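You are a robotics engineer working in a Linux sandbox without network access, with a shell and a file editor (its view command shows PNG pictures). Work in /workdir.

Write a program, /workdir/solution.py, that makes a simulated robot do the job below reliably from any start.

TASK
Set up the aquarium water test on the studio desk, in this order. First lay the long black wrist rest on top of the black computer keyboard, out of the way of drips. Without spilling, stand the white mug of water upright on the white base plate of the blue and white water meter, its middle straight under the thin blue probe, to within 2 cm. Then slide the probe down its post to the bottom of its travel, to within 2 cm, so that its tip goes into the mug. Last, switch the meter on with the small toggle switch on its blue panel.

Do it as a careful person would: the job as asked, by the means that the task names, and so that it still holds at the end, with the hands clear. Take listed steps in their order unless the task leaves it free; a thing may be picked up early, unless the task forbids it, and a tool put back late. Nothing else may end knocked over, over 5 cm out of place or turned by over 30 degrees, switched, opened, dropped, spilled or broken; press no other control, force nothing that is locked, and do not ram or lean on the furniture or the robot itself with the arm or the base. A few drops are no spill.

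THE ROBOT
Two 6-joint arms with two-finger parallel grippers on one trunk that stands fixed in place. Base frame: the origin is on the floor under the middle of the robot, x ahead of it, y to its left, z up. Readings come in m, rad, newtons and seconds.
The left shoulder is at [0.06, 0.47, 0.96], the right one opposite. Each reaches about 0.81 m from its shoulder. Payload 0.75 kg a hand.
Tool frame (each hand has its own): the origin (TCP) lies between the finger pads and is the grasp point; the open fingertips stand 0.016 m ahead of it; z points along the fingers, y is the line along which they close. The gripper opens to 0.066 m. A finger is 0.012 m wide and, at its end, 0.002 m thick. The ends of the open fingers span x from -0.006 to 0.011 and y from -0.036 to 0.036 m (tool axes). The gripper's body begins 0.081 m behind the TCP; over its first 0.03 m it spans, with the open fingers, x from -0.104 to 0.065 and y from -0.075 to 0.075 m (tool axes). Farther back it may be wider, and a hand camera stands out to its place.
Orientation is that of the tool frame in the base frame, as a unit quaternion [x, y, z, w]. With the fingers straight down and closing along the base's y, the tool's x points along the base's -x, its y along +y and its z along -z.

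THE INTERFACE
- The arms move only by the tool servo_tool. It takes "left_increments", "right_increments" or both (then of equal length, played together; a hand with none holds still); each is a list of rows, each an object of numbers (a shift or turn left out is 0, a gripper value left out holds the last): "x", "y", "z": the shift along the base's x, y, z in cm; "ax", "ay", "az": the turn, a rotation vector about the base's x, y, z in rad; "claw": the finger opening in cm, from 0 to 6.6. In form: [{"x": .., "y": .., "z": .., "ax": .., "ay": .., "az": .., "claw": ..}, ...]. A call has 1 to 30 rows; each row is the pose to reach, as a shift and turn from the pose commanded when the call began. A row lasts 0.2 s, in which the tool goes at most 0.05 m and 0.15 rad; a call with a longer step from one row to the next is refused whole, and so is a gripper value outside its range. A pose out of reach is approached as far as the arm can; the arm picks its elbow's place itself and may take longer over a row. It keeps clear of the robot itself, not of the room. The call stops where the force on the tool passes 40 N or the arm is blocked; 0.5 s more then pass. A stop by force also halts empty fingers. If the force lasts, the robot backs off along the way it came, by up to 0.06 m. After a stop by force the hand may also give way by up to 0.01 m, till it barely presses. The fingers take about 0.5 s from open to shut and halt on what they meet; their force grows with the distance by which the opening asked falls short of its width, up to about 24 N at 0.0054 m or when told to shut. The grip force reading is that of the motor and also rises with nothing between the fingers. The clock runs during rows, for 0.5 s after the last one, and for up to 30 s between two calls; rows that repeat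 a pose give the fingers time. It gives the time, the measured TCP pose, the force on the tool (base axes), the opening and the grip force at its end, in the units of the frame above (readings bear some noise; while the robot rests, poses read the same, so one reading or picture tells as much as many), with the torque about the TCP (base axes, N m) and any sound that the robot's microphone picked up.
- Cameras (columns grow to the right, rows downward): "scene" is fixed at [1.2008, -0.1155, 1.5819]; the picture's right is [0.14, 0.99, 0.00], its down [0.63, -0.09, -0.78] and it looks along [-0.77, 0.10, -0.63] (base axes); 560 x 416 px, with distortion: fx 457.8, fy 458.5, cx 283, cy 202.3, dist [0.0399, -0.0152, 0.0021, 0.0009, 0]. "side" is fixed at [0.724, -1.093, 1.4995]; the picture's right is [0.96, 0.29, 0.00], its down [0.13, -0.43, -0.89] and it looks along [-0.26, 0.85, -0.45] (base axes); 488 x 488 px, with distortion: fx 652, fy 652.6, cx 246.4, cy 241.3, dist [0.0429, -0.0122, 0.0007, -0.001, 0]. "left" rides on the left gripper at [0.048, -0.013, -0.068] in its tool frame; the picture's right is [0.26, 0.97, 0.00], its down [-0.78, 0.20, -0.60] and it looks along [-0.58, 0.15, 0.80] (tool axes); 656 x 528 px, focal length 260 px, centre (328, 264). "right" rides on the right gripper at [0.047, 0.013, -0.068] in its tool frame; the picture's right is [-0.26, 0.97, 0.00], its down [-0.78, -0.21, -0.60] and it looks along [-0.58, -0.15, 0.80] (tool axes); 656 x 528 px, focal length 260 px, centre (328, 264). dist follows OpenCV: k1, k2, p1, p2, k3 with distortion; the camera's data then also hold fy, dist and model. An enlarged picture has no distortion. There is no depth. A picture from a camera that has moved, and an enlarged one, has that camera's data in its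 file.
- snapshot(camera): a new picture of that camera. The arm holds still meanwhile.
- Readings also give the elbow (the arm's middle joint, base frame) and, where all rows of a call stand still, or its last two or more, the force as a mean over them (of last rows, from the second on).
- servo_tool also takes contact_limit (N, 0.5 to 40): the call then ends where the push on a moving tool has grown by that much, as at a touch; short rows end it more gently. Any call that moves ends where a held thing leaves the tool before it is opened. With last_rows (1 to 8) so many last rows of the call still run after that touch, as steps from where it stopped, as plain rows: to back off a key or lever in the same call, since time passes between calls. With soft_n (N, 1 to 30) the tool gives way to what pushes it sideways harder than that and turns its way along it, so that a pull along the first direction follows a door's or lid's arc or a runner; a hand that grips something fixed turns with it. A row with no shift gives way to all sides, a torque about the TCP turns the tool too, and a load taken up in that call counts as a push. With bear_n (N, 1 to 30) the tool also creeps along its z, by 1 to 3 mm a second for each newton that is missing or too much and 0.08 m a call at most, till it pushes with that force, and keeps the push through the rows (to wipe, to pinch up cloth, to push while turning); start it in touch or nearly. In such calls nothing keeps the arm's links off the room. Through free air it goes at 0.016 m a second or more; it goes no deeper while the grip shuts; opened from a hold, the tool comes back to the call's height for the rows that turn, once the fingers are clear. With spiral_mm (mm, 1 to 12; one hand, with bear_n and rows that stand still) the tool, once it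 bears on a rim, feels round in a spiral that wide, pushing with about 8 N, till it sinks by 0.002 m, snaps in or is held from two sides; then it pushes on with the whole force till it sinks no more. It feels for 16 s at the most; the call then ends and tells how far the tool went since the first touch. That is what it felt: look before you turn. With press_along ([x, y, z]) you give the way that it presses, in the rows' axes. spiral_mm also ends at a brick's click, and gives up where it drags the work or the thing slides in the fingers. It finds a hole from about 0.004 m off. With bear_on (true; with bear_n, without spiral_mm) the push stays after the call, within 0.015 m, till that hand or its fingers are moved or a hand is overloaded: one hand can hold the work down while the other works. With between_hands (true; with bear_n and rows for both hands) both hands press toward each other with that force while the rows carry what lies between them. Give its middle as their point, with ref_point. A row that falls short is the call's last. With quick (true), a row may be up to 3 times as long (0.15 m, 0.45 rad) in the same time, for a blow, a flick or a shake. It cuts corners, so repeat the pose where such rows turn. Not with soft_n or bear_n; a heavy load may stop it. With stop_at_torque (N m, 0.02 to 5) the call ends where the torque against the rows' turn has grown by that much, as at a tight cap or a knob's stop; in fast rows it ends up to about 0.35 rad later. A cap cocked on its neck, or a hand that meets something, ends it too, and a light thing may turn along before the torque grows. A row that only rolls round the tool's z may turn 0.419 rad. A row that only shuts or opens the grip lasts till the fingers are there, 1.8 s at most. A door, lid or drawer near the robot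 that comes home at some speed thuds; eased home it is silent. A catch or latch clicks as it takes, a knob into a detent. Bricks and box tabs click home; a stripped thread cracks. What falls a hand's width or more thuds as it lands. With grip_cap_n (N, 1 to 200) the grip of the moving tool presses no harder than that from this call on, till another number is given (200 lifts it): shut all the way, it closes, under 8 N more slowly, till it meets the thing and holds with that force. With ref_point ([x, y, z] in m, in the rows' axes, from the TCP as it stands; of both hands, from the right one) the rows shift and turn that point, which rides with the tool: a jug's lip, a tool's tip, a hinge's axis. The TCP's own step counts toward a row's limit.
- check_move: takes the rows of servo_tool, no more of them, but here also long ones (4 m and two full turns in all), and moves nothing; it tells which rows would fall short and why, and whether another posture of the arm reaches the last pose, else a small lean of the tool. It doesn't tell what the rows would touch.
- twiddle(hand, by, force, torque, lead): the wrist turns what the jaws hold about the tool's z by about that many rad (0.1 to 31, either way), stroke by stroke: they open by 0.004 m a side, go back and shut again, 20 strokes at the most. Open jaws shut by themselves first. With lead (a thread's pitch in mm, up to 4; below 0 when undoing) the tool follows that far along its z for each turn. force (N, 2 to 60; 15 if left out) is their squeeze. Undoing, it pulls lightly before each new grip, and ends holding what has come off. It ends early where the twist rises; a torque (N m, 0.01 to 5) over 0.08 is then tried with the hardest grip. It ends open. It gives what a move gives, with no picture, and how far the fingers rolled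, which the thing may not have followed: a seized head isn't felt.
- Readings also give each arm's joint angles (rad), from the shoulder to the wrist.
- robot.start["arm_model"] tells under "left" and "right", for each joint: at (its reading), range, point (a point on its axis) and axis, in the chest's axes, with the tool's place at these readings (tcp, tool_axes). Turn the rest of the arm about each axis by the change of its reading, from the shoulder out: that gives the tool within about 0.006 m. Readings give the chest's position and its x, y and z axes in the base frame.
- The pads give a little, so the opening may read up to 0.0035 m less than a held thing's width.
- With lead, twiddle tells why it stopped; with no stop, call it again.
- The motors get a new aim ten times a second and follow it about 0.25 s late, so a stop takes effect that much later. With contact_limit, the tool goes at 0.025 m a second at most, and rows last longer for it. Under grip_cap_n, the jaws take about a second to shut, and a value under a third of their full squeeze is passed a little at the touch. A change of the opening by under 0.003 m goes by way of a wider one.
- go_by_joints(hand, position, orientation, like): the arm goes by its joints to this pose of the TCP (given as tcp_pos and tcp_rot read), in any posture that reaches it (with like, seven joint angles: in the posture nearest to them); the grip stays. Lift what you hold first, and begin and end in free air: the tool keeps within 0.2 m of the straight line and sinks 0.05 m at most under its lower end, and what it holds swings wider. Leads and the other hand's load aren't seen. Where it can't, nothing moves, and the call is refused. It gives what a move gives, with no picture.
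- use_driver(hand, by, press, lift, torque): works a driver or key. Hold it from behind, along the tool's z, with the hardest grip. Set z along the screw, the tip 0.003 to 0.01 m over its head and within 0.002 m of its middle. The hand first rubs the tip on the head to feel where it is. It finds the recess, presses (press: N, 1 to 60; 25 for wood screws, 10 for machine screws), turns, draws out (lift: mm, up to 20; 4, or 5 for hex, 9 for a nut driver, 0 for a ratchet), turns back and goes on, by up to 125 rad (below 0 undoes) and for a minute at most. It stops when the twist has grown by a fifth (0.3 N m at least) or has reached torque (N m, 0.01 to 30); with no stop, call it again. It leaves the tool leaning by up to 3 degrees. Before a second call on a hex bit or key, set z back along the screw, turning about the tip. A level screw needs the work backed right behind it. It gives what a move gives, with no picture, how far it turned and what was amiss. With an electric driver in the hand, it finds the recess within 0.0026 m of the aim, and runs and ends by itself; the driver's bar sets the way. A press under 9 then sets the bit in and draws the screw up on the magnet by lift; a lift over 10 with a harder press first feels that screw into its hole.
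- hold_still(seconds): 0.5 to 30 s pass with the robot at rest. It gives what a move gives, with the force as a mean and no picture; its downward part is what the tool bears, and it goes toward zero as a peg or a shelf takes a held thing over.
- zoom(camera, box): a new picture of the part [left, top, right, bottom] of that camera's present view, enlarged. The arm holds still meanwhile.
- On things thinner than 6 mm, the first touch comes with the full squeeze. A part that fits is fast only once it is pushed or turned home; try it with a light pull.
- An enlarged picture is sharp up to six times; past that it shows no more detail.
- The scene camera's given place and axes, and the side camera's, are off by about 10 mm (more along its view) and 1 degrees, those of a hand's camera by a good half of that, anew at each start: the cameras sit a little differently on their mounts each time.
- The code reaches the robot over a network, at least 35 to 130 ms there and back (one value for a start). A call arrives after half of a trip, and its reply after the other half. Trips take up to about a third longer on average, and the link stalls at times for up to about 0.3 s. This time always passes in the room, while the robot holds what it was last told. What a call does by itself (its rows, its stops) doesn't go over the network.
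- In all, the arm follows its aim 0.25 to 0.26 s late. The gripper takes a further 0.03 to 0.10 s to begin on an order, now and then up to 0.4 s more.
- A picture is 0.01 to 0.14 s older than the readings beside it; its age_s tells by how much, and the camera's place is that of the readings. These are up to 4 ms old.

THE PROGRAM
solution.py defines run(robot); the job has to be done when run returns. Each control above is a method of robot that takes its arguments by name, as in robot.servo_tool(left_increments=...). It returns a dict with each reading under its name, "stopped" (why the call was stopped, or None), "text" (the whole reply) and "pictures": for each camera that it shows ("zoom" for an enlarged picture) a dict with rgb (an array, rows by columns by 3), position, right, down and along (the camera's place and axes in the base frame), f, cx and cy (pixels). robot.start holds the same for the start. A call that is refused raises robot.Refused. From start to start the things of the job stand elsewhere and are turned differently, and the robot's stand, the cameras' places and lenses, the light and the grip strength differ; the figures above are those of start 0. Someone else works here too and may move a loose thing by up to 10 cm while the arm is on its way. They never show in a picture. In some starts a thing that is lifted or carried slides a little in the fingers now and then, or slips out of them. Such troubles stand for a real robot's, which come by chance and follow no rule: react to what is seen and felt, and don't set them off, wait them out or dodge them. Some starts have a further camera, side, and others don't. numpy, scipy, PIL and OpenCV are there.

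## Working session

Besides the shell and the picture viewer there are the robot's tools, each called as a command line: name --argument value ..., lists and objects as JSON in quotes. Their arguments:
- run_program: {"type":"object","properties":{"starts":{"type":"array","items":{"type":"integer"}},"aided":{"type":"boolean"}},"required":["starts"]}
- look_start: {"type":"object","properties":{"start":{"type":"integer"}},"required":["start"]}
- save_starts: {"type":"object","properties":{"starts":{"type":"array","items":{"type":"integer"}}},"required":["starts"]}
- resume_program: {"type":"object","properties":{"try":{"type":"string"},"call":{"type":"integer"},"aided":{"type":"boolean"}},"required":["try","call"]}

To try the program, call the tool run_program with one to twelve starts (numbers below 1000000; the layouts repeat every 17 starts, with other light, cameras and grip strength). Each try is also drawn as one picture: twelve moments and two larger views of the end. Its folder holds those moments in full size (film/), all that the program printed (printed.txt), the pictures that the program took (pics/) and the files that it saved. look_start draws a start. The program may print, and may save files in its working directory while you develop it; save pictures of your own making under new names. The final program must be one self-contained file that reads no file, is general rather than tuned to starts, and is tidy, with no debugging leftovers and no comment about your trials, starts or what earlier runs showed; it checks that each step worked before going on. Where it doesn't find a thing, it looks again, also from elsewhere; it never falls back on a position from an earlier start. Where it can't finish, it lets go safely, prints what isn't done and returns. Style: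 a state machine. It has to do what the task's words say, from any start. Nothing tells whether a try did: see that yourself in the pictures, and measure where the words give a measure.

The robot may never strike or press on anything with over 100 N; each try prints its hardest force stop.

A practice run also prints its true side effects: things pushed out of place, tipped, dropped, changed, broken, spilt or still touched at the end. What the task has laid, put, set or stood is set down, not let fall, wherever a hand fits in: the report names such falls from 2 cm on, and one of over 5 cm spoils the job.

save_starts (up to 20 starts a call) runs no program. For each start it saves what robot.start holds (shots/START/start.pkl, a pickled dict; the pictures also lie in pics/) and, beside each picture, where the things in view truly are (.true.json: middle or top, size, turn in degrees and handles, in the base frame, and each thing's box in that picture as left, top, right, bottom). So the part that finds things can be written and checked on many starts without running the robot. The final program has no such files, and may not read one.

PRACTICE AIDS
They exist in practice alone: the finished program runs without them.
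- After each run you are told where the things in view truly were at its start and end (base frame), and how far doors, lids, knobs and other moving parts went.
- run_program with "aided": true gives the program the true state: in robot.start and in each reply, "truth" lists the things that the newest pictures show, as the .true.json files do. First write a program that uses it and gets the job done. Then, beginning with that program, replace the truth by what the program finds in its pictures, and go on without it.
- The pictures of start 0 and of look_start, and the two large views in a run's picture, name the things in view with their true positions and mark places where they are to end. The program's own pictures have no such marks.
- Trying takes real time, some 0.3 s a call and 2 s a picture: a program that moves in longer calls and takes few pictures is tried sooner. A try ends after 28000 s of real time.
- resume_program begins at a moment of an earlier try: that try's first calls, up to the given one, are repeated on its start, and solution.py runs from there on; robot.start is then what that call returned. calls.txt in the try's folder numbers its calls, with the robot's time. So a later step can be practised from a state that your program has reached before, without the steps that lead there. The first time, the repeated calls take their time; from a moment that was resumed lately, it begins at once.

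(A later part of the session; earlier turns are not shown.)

```bash
cd /workdir; python - <<'E'
import numpy as np
D={213:((.504,-.258,-147),(.517,-.249),(.52,-.246),(.581,.32),(.575,.322)),214:((.505,-.251,-161),(.518,-.248),(.52,-.246),(.571,.321),(.575,.322)),
215:((.508,-.255,-145),(.518,-.248),(.52,-.246),(.576,.321),(.575,.322)),216:((.555,-.256,-140),(.567,-.249),(.57,-.246),(.627,.319),(.625,.322)),
217:((.511,-.2,-141),(.519,-.197),(.52,-.196),(.572,.355),(.575,.372)),218:((.506,-.304,-146),(.517,-.298),(.52,-.296),(.551,.248),(.551,.246)),
219:((.559,-.302,-140),(.568,-.297),(.57,-.296),(.619,.267),(.625,.272)),220:((.512,-.252,-141),(.519,-.247),(.52,-.246),(.579,.317),(.575,.322)),
221:((.557,-.301,-139),(.569,-.296),(.57,-.296),(.625,.275),(.625,.272)),222:((.512,-.205,-136),(.519,-.198),(.52,-.196),(.578,.373),(.575,.372)),
223:((.511,-.302,-139),(.519,-.296),(.52,-.296),(.548,.246),(.553,.251)),224:((.506,-.205,-138),(.518,-.198),(.52,-.196),(.569,.376),(.575,.372))}
for s,(m,S,S0,r,k) in D.items():
    mid=np.array(m[:2]);ax=mid-.019*np.array([np.cos(np.radians(m[2])),np.sin(np.radians(m[2]))]);n=lambda a,b:round(1e3*np.linalg.norm(np.subtract(a,b)),1)
    print(s,'axis',n(ax,S),'box middle',n(mid,S),'meter moved',n(S,S0),'rest off',n(r,k))
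E
ls runs/024_start213/film
```

```text
213 axis 3.2 box middle 15.8 meter moved 4.2 rest off 6.3
214 axis 5.9 box middle 13.3 meter moved 2.8 rest off 4.1
215 axis 6.8 box middle 12.2 meter moved 2.8 rest off 1.4
216 axis 5.8 box middle 13.9 meter moved 4.2 rest off 3.6
217 axis 11.2 box middle 8.5 meter moved 1.4 rest off 17.3
218 axis 6.6 box middle 12.5 meter moved 3.6 rest off 2.0
219 axis 9.1 box middle 10.3 meter moved 2.2 rest off 7.8
220 axis 10.4 box middle 8.6 meter moved 1.4 rest off 6.4
221 axis 7.8 box middle 13.0 meter moved 1.0 rest off 3.0
222 axis 9.1 box middle 9.9 meter moved 2.2 rest off 3.2
223 axis 9.1 box middle 10.0 meter moved 1.0 rest off 7.1
224 axis 6.1 box middle 13.9 meter moved 2.8 rest off 7.2
00_0s.png
01_12s.png
02_28s.png
03_44s.png
04_57s.png
05_74s.png
06_86s.png
07_105s.png
08_118s.png
09_134s.png
10_160s.png
11_170s.png
```

View /workdir/runs/024_start213/film.png

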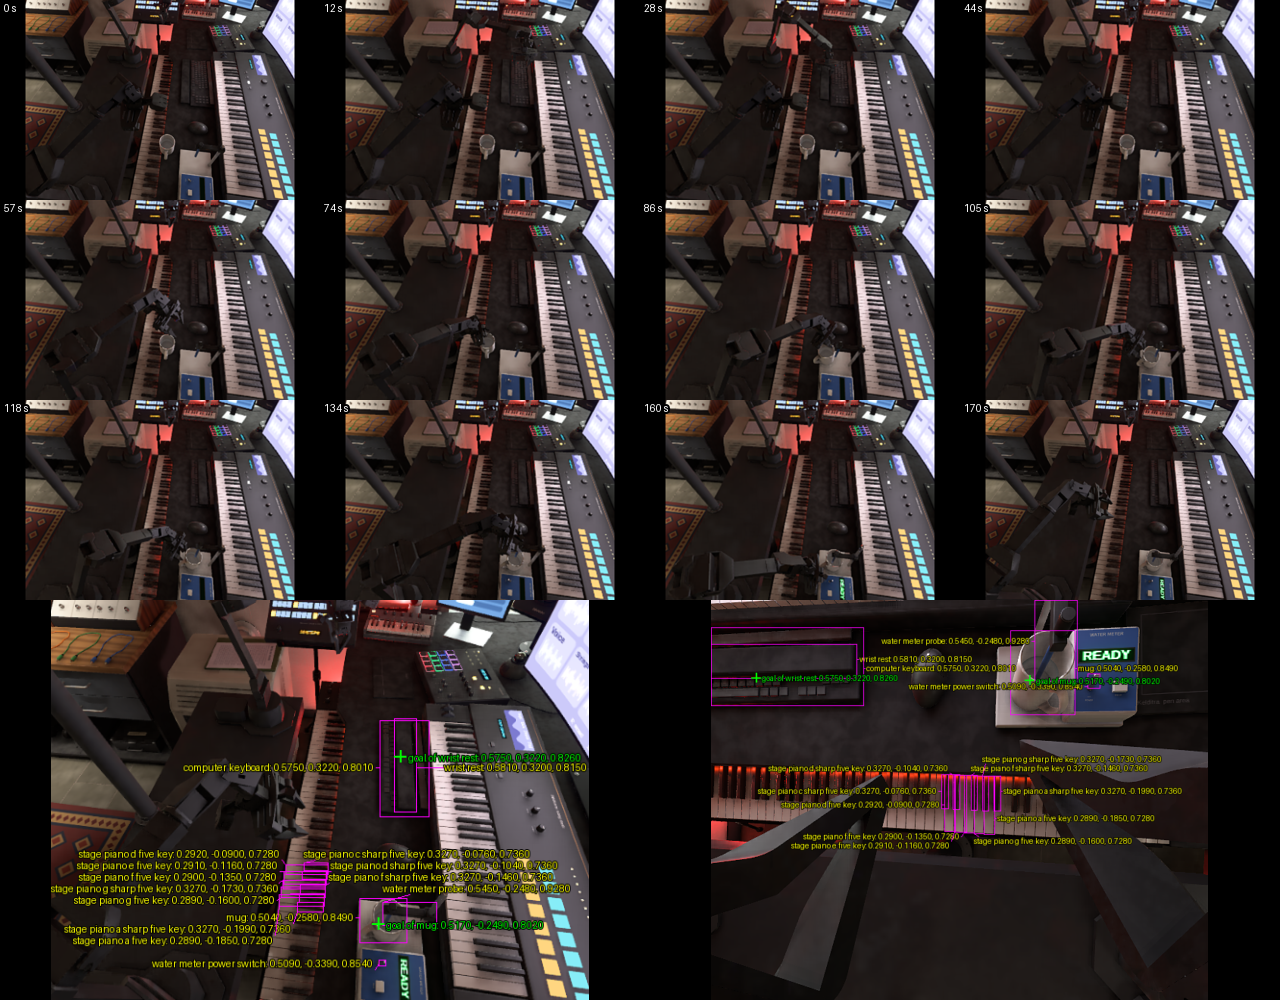

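run_program --starts '[225,226,227,228,229]'

```text
start 225: the program ran to its end; ended at 177 s after 110 calls; force stops 0; side effects: none; picture: runs/025_start225/film.png
truly, at the start (base frame, m): wrist rest middle [0.42, 0.36, 0.798], turned -87.0 degrees; computer keyboard middle [0.575, 0.322, 0.801], turned -89.0 degrees; mug middle [0.398, -0.026, 0.837], turned -90.0 degrees; water meter sample stand top [0.52, -0.246, 0.802], turned -90.0 degrees; water meter probe middle [0.548, -0.246, 1.03], slid to 0.0011 (shut 0.0, open 0.103); water meter power switch middle [0.499, -0.336, 0.854], turned to -0.0 degrees (shut 0.0, open 50.0); computer keyboard space bar key middle [0.519, 0.396, 0.806], slid to -0.0 (shut 0.0, open 0.002); stage piano a sharp one key middle [0.327, 0.462, 0.736], turned to -0.0 degrees (shut 0.0, open 3.0); stage piano g sharp one key middle [0.327, 0.488, 0.736], turned to -0.0 degrees (shut 0.0, open 3.0); computer keyboard z key middle [0.539, 0.504, 0.806], slid to -0.0 (shut 0.0, open 0.002); stage piano f sharp one key middle [0.327, 0.515, 0.736], turned to -0.0 degrees (shut 0.0, open 3.0); stage piano c sharp two key middle [0.327, 0.42, 0.736], turned to -0.0 degrees (shut 0.0, open 3.0); stage piano a one key middle [0.29, 0.476, 0.728], turned to -0.0 degrees (shut 0.0, open 3.0); stage piano d sharp two key middle [0.327, 0.392, 0.736], turned to -0.0 degrees (shut 0.0, open 3.0); stage piano b one key middle [0.29, 0.45, 0.728], turned to -0.0 degrees (shut 0.0, open 3.0); stage piano g one key middle [0.29, 0.501, 0.728], turned to -0.0 degrees (shut 0.0, open 3.0)
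truly, at the end (base frame, m): wrist rest middle [0.577, 0.317, 0.814], turned -89.0 degrees; computer keyboard middle [0.575, 0.322, 0.801], turned -89.0 degrees; mug middle [0.511, -0.25, 0.849], turned -142.0 degrees; water meter sample stand top [0.519, -0.247, 0.802], turned -90.0 degrees; water meter probe middle [0.547, -0.247, 0.928], slid to 0.103 (shut 0.0, open 0.103); water meter power switch middle [0.51, -0.337, 0.854], turned to 50.0 degrees (shut 0.0, open 50.0); stage piano f sharp five key middle [0.327, -0.146, 0.736], turned to -0.0 degrees (shut 0.0, open 3.0); stage piano g sharp five key middle [0.327, -0.173, 0.736], turned to -0.0 degrees (shut 0.0, open 3.0); stage piano a sharp five key middle [0.327, -0.199, 0.736], turned to -0.0 degrees (shut 0.0, open 3.0); stage piano d sharp five key middle [0.327, -0.104, 0.736], turned to -0.0 degrees (shut 0.0, open 3.0); stage piano g five key middle [0.289, -0.16, 0.728], turned to -0.0 degrees (shut 0.0, open 3.0); stage piano c sharp five key middle [0.327, -0.076, 0.736], turned to -0.0 degrees (shut 0.0, open 3.0); stage piano f five key middle [0.29, -0.135, 0.728], turned to -0.0 degrees (shut 0.0, open 3.0); stage piano a five key middle [0.289, -0.185, 0.728], turned to -0.0 degrees (shut 0.0, open 3.0); stage piano e five key middle [0.291, -0.116, 0.728], turned to -0.0 degrees (shut 0.0, open 3.0); stage piano c sharp six key middle [0.327, -0.241, 0.736], turned to -0.0 degrees (shut 0.0, open 3.0)
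truly, parts that move: water meter probe slides from 0 (shut) to 103 (open) mm: 1.1 at the start, 1.1 to 103 on the way, 103 at the end; water meter power switch turns from 0 (shut) to 50 (open) degrees: -0 at the start, -0 to 50 on the way, 50 at the end; computer keyboard space bar key slides from 0 (shut) to 2 (open) mm: -0 at the start, -0 to -0 on the way, -0 at the end; stage piano a sharp one key turns from 0 (shut) to 3 (open) degrees: -0 at the start, -0 to -0 on the way, -0 at the end; stage piano g sharp one key turns from 0 (shut) to 3 (open) degrees: -0 at the start, -0 to -0 on the way, -0 at the end; computer keyboard z key slides from 0 (shut) to 2 (open) mm: -0 at the start, -0 to -0 on the way, -0 at the end; stage piano f sharp one key turns from 0 (shut) to 3 (open) degrees: -0 at the start, -0 to -0 on the way, -0 at the end; stage piano c sharp two key turns from 0 (shut) to 3 (open) degrees: -0 at the start, -0 to -0 on the way, -0 at the end
The job is done.

start 226: the program ran to its end; ended at 176 s after 111 calls; force stops 0; side effects: none; picture: runs/025_start226/film.png
truly, at the start (base frame, m): wrist rest middle [0.388, 0.35, 0.798], turned 103.0 degrees; computer keyboard middle [0.575, 0.322, 0.801], turned -89.0 degrees; mug middle [0.376, -0.142, 0.837], turned -90.0 degrees; water meter sample stand top [0.52, -0.246, 0.802], turned -90.0 degrees; water meter probe middle [0.548, -0.246, 1.03], slid to 0.0011 (shut 0.0, open 0.103); water meter power switch middle [0.5, -0.336, 0.854], turned to -0.0 degrees (shut 0.0, open 50.0); computer keyboard space bar key middle [0.519, 0.396, 0.806], slid to -0.0 (shut 0.0, open 0.002); water meter read button middle [0.505, -0.383, 0.845], slid to -0.0 (shut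 0.0, open 0.002); stage piano a sharp one key middle [0.327, 0.462, 0.736], turned to -0.0 degrees (shut 0.0, open 3.0); stage piano g sharp one key middle [0.327, 0.488, 0.736], turned to -0.0 degrees (shut 0.0, open 3.0); stage piano f sharp one key middle [0.327, 0.515, 0.736], turned to -0.0 degrees (shut 0.0, open 3.0); computer keyboard z key middle [0.539, 0.504, 0.806], slid to -0.0 (shut 0.0, open 0.002); stage piano c sharp two key middle [0.327, 0.42, 0.736], turned to -0.0 degrees (shut 0.0, open 3.0); stage piano c sharp six key middle [0.327, -0.241, 0.736], turned to -0.0 degrees (shut 0.0, open 3.0); stage piano a one key middle [0.289, 0.476, 0.728], turned to -0.0 degrees (shut 0.0, open 3.0); stage piano b one key middle [0.29, 0.451, 0.728], turned to -0.0 degrees (shut 0.0, open 3.0)
truly, at the end (base frame, m): wrist rest middle [0.579, 0.321, 0.815], turned 91.0 degrees; computer keyboard middle [0.575, 0.322, 0.801], turned -89.0 degrees; mug middle [0.509, -0.25, 0.849], turned -142.0 degrees; water meter sample stand top [0.52, -0.246, 0.802], turned -90.0 degrees; water meter probe middle [0.548, -0.246, 0.928], slid to 0.103 (shut 0.0, open 0.103); water meter power switch middle [0.511, -0.336, 0.854], turned to 50.0 degrees (shut 0.0, open 50.0); stage piano f sharp five key middle [0.327, -0.146, 0.736], turned to -0.0 degrees (shut 0.0, open 3.0); stage piano g sharp five key middle [0.327, -0.172, 0.736], turned to -0.0 degrees (shut 0.0, open 3.0); stage piano d sharp five key middle [0.327, -0.104, 0.736], turned to -0.0 degrees (shut 0.0, open 3.0); stage piano a sharp five key middle [0.327, -0.199, 0.736], turned to -0.0 degrees (shut 0.0, open 3.0); stage piano c sharp five key middle [0.327, -0.076, 0.736], turned to -0.0 degrees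 (shut 0.0, open 3.0); stage piano g five key middle [0.289, -0.16, 0.728], turned to -0.0 degrees (shut 0.0, open 3.0); stage piano f five key middle [0.29, -0.135, 0.728], turned to -0.0 degrees (shut 0.0, open 3.0); stage piano e five key middle [0.291, -0.116, 0.728], turned to -0.0 degrees (shut 0.0, open 3.0); stage piano a five key middle [0.289, -0.185, 0.728], turned to -0.0 degrees (shut 0.0, open 3.0); stage piano c sharp six key middle [0.327, -0.241, 0.736], turned to -0.0 degrees (shut 0.0, open 3.0)
truly, parts that move: water meter probe slides from 0 (shut) to 103 (open) mm: 1.1 at the start, 1.1 to 103 on the way, 103 at the end; water meter power switch turns from 0 (shut) to 50 (open) degrees: -0 at the start, -0 to 50 on the way, 50 at the end; computer keyboard space bar key slides from 0 (shut) to 2 (open) mm: -0 at the start, -0 to -0 on the way, -0 at the end; water meter read button slides from 0 (shut) to 2 (open) mm: -0 at the start, -0 to -0 on the way, -0 at the end; stage piano a sharp one key turns from 0 (shut) to 3 (open) degrees: -0 at the start, -0 to -0 on the way, -0 at the end; stage piano g sharp one key turns from 0 (shut) to 3 (open) degrees: -0 at the start, -0 to -0 on the way, -0 at the end; stage piano f sharp one key turns from 0 (shut) to 3 (open) degrees: -0 at the start, -0 to -0 on the way, -0 at the end; computer keyboard z key slides from 0 (shut) to 2 (open) mm: -0 at the start, -0 to -0 on the way, -0 at the end
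The job is done.

start 227: the program ran to its end; ended at 169 s after 108 calls; force stops 0; side effects: none; picture: runs/025_start227/film.png
truly, at the start (base frame, m): wrist rest middle [0.356, 0.399, 0.798], turned 95.0 degrees; computer keyboard middle [0.536, 0.406, 0.801], turned 87.0 degrees; mug middle [0.395, -0.159, 0.837], turned -90.0 degrees; water meter sample stand top [0.52, -0.246, 0.802], turned -90.0 degrees; water meter probe middle [0.548, -0.246, 1.03], slid to 0.0011 (shut 0.0, open 0.103); water meter power switch middle [0.499, -0.336, 0.854], turned to -0.0 degrees (shut 0.0, open 50.0); water meter read button middle [0.505, -0.383, 0.845], slid to -0.0 (shut 0.0, open 0.002); stage piano a sharp one key middle [0.327, 0.462, 0.736], turned to -0.0 degrees (shut 0.0, open 3.0); stage piano g sharp one key middle [0.327, 0.488, 0.736], turned to -0.0 degrees (shut 0.0, open 3.0); stage piano f sharp one key middle [0.327, 0.515, 0.736], turned to -0.0 degrees (shut 0.0, open 3.0); stage piano c sharp two key middle [0.327, 0.42, 0.736], turned to -0.0 degrees (shut 0.0, open 3.0); stage piano c sharp six key middle [0.327, -0.241, 0.736], turned to -0.0 degrees (shut 0.0, open 3.0); stage piano a one key middle [0.29, 0.476, 0.728], turned to -0.0 degrees (shut 0.0, open 3.0); stage piano a sharp five key middle [0.327, -0.199, 0.736], turned to -0.0 degrees (shut 0.0, open 3.0); stage piano d sharp two key middle [0.327, 0.392, 0.736], turned to -0.0 degrees (shut 0.0, open 3.0); stage piano b one key middle [0.29, 0.45, 0.728], turned to -0.0 degrees (shut 0.0, open 3.0)
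truly, at the end (base frame, m): wrist rest middle [0.539, 0.405, 0.815], turned 87.0 degrees; computer keyboard middle [0.536, 0.406, 0.801], turned 87.0 degrees; mug middle [0.509, -0.254, 0.849], turned -134.0 degrees; water meter sample stand top [0.52, -0.247, 0.802], turned -90.0 degrees; water meter probe middle [0.548, -0.247, 0.928], slid to 0.103 (shut 0.0, open 0.103); water meter power switch middle [0.51, -0.337, 0.854], turned to 50.0 degrees (shut 0.0, open 50.0); stage piano f sharp five key middle [0.327, -0.146, 0.736], turned to -0.0 degrees (shut 0.0, open 3.0); stage piano g sharp five key middle [0.327, -0.173, 0.736], turned to -0.0 degrees (shut 0.0, open 3.0); stage piano d sharp five key middle [0.327, -0.104, 0.736], turned to -0.0 degrees (shut 0.0, open 3.0); stage piano a sharp five key middle [0.327, -0.199, 0.736], turned to -0.0 degrees (shut 0.0, open 3.0); stage piano c sharp five key middle [0.327, -0.076, 0.736], turned to -0.0 degrees (shut 0.0, open 3.0); stage piano g five key middle [0.289, -0.16, 0.728], turned to -0.0 degrees (shut 0.0, open 3.0); stage piano f five key middle [0.29, -0.135, 0.728], turned to -0.0 degrees (shut 0.0, open 3.0); stage piano e five key middle [0.291, -0.116, 0.728], turned to -0.0 degrees (shut 0.0, open 3.0); stage piano a five key middle [0.289, -0.185, 0.728], turned to -0.0 degrees (shut 0.0, open 3.0); stage piano c sharp six key middle [0.327, -0.241, 0.736], turned to -0.0 degrees (shut 0.0, open 3.0)
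truly, parts that move: water meter probe slides from 0 (shut) to 103 (open) mm: 1.1 at the start, 1.1 to 103 on the way, 103 at the end; water meter power switch turns from 0 (shut) to 50 (open) degrees: -0 at the start, -0 to 50 on the way, 50 at the end; water meter read button slides from 0 (shut) to 2 (open) mm: -0 at the start, -0 to -0 on the way, -0 at the end; stage piano a sharp one key turns from 0 (shut) to 3 (open) degrees: -0 at the start, -0 to -0 on the way, -0 at the end; stage piano g sharp one key turns from 0 (shut) to 3 (open) degrees: -0 at the start, -0 to -0 on the way, -0 at the end; stage piano f sharp one key turns from 0 (shut) to 3 (open) degrees: -0 at the start, -0 to -0 on the way, -0 at the end; stage piano c sharp two key turns from 0 (shut) to 3 (open) degrees: -0 at the start, -0 to -0 on the way, -0 at the end; stage piano c sharp six key turns from 0 (shut) to 3 (open) degrees: -0 at the start, -0 to -0 on the way, -0 at the end
The job is done.

start 228: the program ran to its end; ended at 181 s after 108 calls; force stops 0; side effects: none; picture: runs/025_start228/film.png
truly, at the start (base frame, m): wrist rest middle [0.451, 0.251, 0.798], turned -81.0 degrees; computer keyboard middle [0.625, 0.272, 0.801], turned -89.0 degrees; mug middle [0.423, -0.211, 0.837], turned -90.0 degrees; water meter sample stand top [0.57, -0.296, 0.802], turned -90.0 degrees; water meter probe middle [0.598, -0.296, 1.03], slid to 0.0011 (shut 0.0, open 0.103); water meter power switch middle [0.549, -0.386, 0.854], turned to -0.0 degrees (shut 0.0, open 50.0); stage piano f sharp one key middle [0.377, 0.465, 0.736], turned to -0.0 degrees (shut 0.0, open 3.0); stage piano g sharp one key middle [0.377, 0.438, 0.736], turned to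 -0.0 degrees (shut 0.0, open 3.0); stage piano d sharp one key middle [0.377, 0.507, 0.736], turned to -0.0 degrees (shut 0.0, open 3.0); stage piano f one key middle [0.34, 0.476, 0.728], turned to -0.0 degrees (shut 0.0, open 3.0); stage piano g one key middle [0.34, 0.451, 0.728], turned to -0.0 degrees (shut 0.0, open 3.0); stage piano e one key middle [0.341, 0.495, 0.728], turned to -0.0 degrees (shut 0.0, open 3.0); stage piano a sharp one key middle [0.377, 0.412, 0.736], turned to -0.0 degrees (shut 0.0, open 3.0); stage piano a one key middle [0.34, 0.426, 0.728], turned to -0.0 degrees (shut 0.0, open 3.0); stage piano c sharp one key middle [0.377, 0.535, 0.736], turned to -0.0 degrees (shut 0.0, open 3.0); stage piano d one key middle [0.342, 0.521, 0.728], turned to -0.0 degrees (shut 0.0, open 3.0)
truly, at the end (base frame, m): wrist rest middle [0.628, 0.27, 0.814], turned -89.0 degrees; computer keyboard middle [0.625, 0.272, 0.801], turned -89.0 degrees; mug middle [0.561, -0.3, 0.849], turned -144.0 degrees; water meter sample stand top [0.569, -0.297, 0.802], turned -90.0 degrees; water meter probe middle [0.597, -0.297, 0.928], slid to 0.103 (shut 0.0, open 0.103); water meter power switch middle [0.56, -0.387, 0.854], turned to 50.0 degrees (shut 0.0, open 50.0); stage piano d sharp five key middle [0.377, -0.154, 0.736], turned to -0.0 degrees (shut 0.0, open 3.0); stage piano c sharp five key middle [0.377, -0.126, 0.736], turned to -0.0 degrees (shut 0.0, open 3.0); stage piano d five key middle [0.342, -0.14, 0.728], turned to -0.0 degrees (shut 0.0, open 3.0); stage piano f sharp five key middle [0.377, -0.196, 0.736], turned to -0.0 degrees (shut 0.0, open 3.0); stage piano e five key middle [0.341, -0.166, 0.728], turned to -0.0 degrees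 (shut 0.0, open 3.0); stage piano f five key middle [0.34, -0.185, 0.728], turned to -0.0 degrees (shut 0.0, open 3.0); stage piano c five key middle [0.341, -0.114, 0.728], turned to -0.0 degrees (shut 0.0, open 3.0); stage piano a sharp four key middle [0.377, -0.084, 0.736], turned to -0.0 degrees (shut 0.0, open 3.0); stage piano b four key middle [0.34, -0.095, 0.728], turned to -0.0 degrees (shut 0.0, open 3.0); stage piano g sharp five key middle [0.377, -0.223, 0.736], turned to -0.0 degrees (shut 0.0, open 3.0)
truly, parts that move: water meter probe slides from 0 (shut) to 103 (open) mm: 1.1 at the start, 1.1 to 103 on the way, 103 at the end; water meter power switch turns from 0 (shut) to 50 (open) degrees: -0 at the start, -0 to 50 on the way, 50 at the end; stage piano f sharp one key turns from 0 (shut) to 3 (open) degrees: -0 at the start, -0 to -0 on the way, -0 at the end; stage piano g sharp one key turns from 0 (shut) to 3 (open) degrees: -0 at the start, -0 to -0 on the way, -0 at the end; stage piano d sharp one key turns from 0 (shut) to 3 (open) degrees: -0 at the start, -0 to -0 on the way, -0 at the end; stage piano f one key turns from 0 (shut) to 3 (open) degrees: -0 at the start, -0 to -0 on the way, -0 at the end; stage piano g one key turns from 0 (shut) to 3 (open) degrees: -0 at the start, -0 to -0 on the way, -0 at the end; stage piano e one key turns from 0 (shut) to 3 (open) degrees: -0 at the start, -0 to -0 on the way, -0 at the end
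The job is done.

start 229: the program ran to its end; ended at 179 s after 115 calls; force stops 0; side effects: none; picture: runs/025_start229/film.png
truly, at the start (base frame, m): wrist rest middle [0.515, 0.33, 0.798], turned -89.0 degrees; computer keyboard middle [0.625, 0.322, 0.801], turned -89.0 degrees; mug middle [0.427, -0.126, 0.837], turned -90.0 degrees; water meter sample stand top [0.57, -0.246, 0.802], turned -90.0 degrees; water meter probe middle [0.598, -0.246, 1.03], slid to 0.0011 (shut 0.0, open 0.103); water meter power switch middle [0.549, -0.336, 0.854], turned to -0.0 degrees (shut 0.0, open 50.0); stage piano a sharp one key middle [0.377, 0.462, 0.736], turned to -0.0 degrees (shut 0.0, open 3.0); stage piano g sharp one key middle [0.377, 0.488, 0.736], turned to -0.0 degrees (shut 0.0, open 3.0); stage piano a one key middle [0.34, 0.476, 0.728], turned to -0.0 degrees (shut 0.0, open 3.0); stage piano f sharp one key middle [0.377, 0.515, 0.736], turned to -0.0 degrees (shut 0.0, open 3.0); stage piano b one key middle [0.34, 0.45, 0.728], turned to -0.0 degrees (shut 0.0, open 3.0); stage piano c sharp two key middle [0.377, 0.42, 0.736], turned to -0.0 degrees (shut 0.0, open 3.0); stage piano g one key middle [0.34, 0.501, 0.728], turned to -0.0 degrees (shut 0.0, open 3.0); stage piano c two key middle [0.341, 0.431, 0.728], turned to -0.0 degrees (shut 0.0, open 3.0); stage piano f one key middle [0.34, 0.526, 0.728], turned to -0.0 degrees (shut 0.0, open 3.0); stage piano d sharp two key middle [0.377, 0.392, 0.736], turned to -0.0 degrees (shut 0.0, open 3.0)
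truly, at the end (base frame, m): wrist rest middle [0.627, 0.323, 0.815], turned -89.0 degrees; computer keyboard middle [0.625, 0.322, 0.801], turned -89.0 degrees; mug middle [0.558, -0.25, 0.849], turned -144.0 degrees; water meter sample stand top [0.568, -0.247, 0.802], turned -90.0 degrees; water meter probe middle [0.596, -0.246, 0.928], slid to 0.103 (shut 0.0, open 0.103); water meter power switch middle [0.559, -0.337, 0.854], turned to 50.0 degrees (shut 0.0, open 50.0); stage piano f sharp five key middle [0.377, -0.146, 0.736], turned to -0.0 degrees (shut 0.0, open 3.0); stage piano g sharp five key middle [0.377, -0.173, 0.736], turned to -0.0 degrees (shut 0.0, open 3.0); stage piano g five key middle [0.339, -0.16, 0.728], turned to -0.0 degrees (shut 0.0, open 3.0); stage piano f five key middle [0.34, -0.135, 0.728], turned to -0.0 degrees (shut 0.0, open 3.0); stage piano d sharp five key middle [0.377, -0.104, 0.736], turned to -0.0 degrees (shut 0.0, open 3.0); stage piano e five key middle [0.341, -0.116, 0.728], turned to -0.0 degrees (shut 0.0, open 3.0); stage piano a sharp five key middle [0.377, -0.199, 0.736], turned to -0.0 degrees (shut 0.0, open 3.0); stage piano a five key middle [0.339, -0.185, 0.728], turned to -0.0 degrees (shut 0.0, open 3.0); stage piano d five key middle [0.342, -0.09, 0.728], turned to -0.0 degrees (shut 0.0, open 3.0); stage piano c sharp five key middle [0.377, -0.076, 0.736], turned to -0.0 degrees (shut 0.0, open 3.0)
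truly, parts that move: water meter probe slides from 0 (shut) to 103 (open) mm: 1.1 at the start, 0.7 to 103 on the way, 103 at the end; water meter power switch turns from 0 (shut) to 50 (open) degrees: -0 at the start, -0 to 50 on the way, 50 at the end; stage piano a sharp one key turns from 0 (shut) to 3 (open) degrees: -0 at the start, -0 to -0 on the way, -0 at the end; stage piano g sharp one key turns from 0 (shut) to 3 (open) degrees: -0 at the start, -0 to -0 on the way, -0 at the end; stage piano a one key turns from 0 (shut) to 3 (open) degrees: -0 at the start, -0 to -0 on the way, -0 at the end; stage piano f sharp one key turns from 0 (shut) to 3 (open) degrees: -0 at the start, -0 to -0 on the way, -0 at the end; stage piano b one key turns from 0 (shut) to 3 (open) degrees: -0 at the start, -0 to -0 on the way, -0 at the end; stage piano c sharp two key turns from 0 (shut) to 3 (open) degrees: -0 at the start, -0 to -0 on the way, -0 at the end
The job is done.
```

```bash
cd /workdir; md5sum solution.py dev/final_v2.py runs/024_start213/solution.py runs/025_start229/solution.py; python - <<'E'
import numpy as np
D={225:((.511,-.25,-142),(.519,-.247),(.52,-.246),(.577,.317),(.575,.322)),226:((.509,-.25,-142),(.52,-.246),(.52,-.246),(.579,.321),(.575,.322)),
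227:((.509,-.254,-134),(.52,-.247),(.52,-.246),(.539,.405),(.536,.406)),228:((.561,-.3,-144),(.569,-.297),(.57,-.296),(.628,.27),(.625,.272)),
229:((.558,-.25,-144),(.568,-.247),(.57,-.246),(.627,.323),(.625,.322))}
for s,(m,S,S0,r,k) in D.items():
    mid=np.array(m[:2]);ax=mid-.019*np.array([np.cos(np.radians(m[2])),np.sin(np.radians(m[2]))]);n=lambda a,b:round(1e3*np.linalg.norm(np.subtract(a,b)),1)
    print(s,'axis',n(ax,S),'box middle',n(mid,S),'meter moved',n(S,S0),'rest off',n(r,k))
E
for d in runs/024_* runs/025_*; do echo "$d: $(tr '\n' '|' < $d/printed.txt | cut -c1-150)"; done
```

```text
7b4370651e6b52c0b508fec1cf15d43b  solution.py
7b4370651e6b52c0b508fec1cf15d43b  dev/final_v2.py
7b4370651e6b52c0b508fec1cf15d43b  runs/024_start213/solution.py
7b4370651e6b52c0b508fec1cf15d43b  runs/025_start229/solution.py
225 axis 11.1 box middle 8.5 meter moved 1.4 rest off 5.4
226 axis 8.7 box middle 11.7 meter moved 0.0 rest off 4.1
227 axis 7.0 box middle 13.0 meter moved 1.0 rest off 3.2
228 axis 11.0 box middle 8.5 meter moved 1.4 rest off 3.6
229 axis 9.8 box middle 10.4 meter moved 2.2 rest off 2.2
runs/024_start213: The job is done.|
runs/024_start214: carry_mug: the mug slides in the fingers|carry_mug: the mug slides in the fingers|The job is done.|
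runs/024_start215: carry_mug: the right hand was stopped (stopped in row 15 (right hand): the held thing left the tool; the commanded pose is now the measured one)|The j
runs/024_start216: lay_rest: the left hand was stopped (stopped in row 6 (left hand): the held thing left the tool; the commanded pose is now the measured one)|The job i
runs/024_start217: The job is done.|
runs/024_start218: The job is done.|
runs/024_start219: The job is done.|
runs/024_start220: The job is done.|
runs/024_start221: The job is done.|
runs/024_start222: The job is done.|
runs/024_start223: The job is done.|
runs/024_start224: The job is done.|
runs/025_start225: The job is done.|
runs/025_start226: The job is done.|
runs/025_start227: The job is done.|
runs/025_start228: The job is done.|
runs/025_start229: The job is done.|
```

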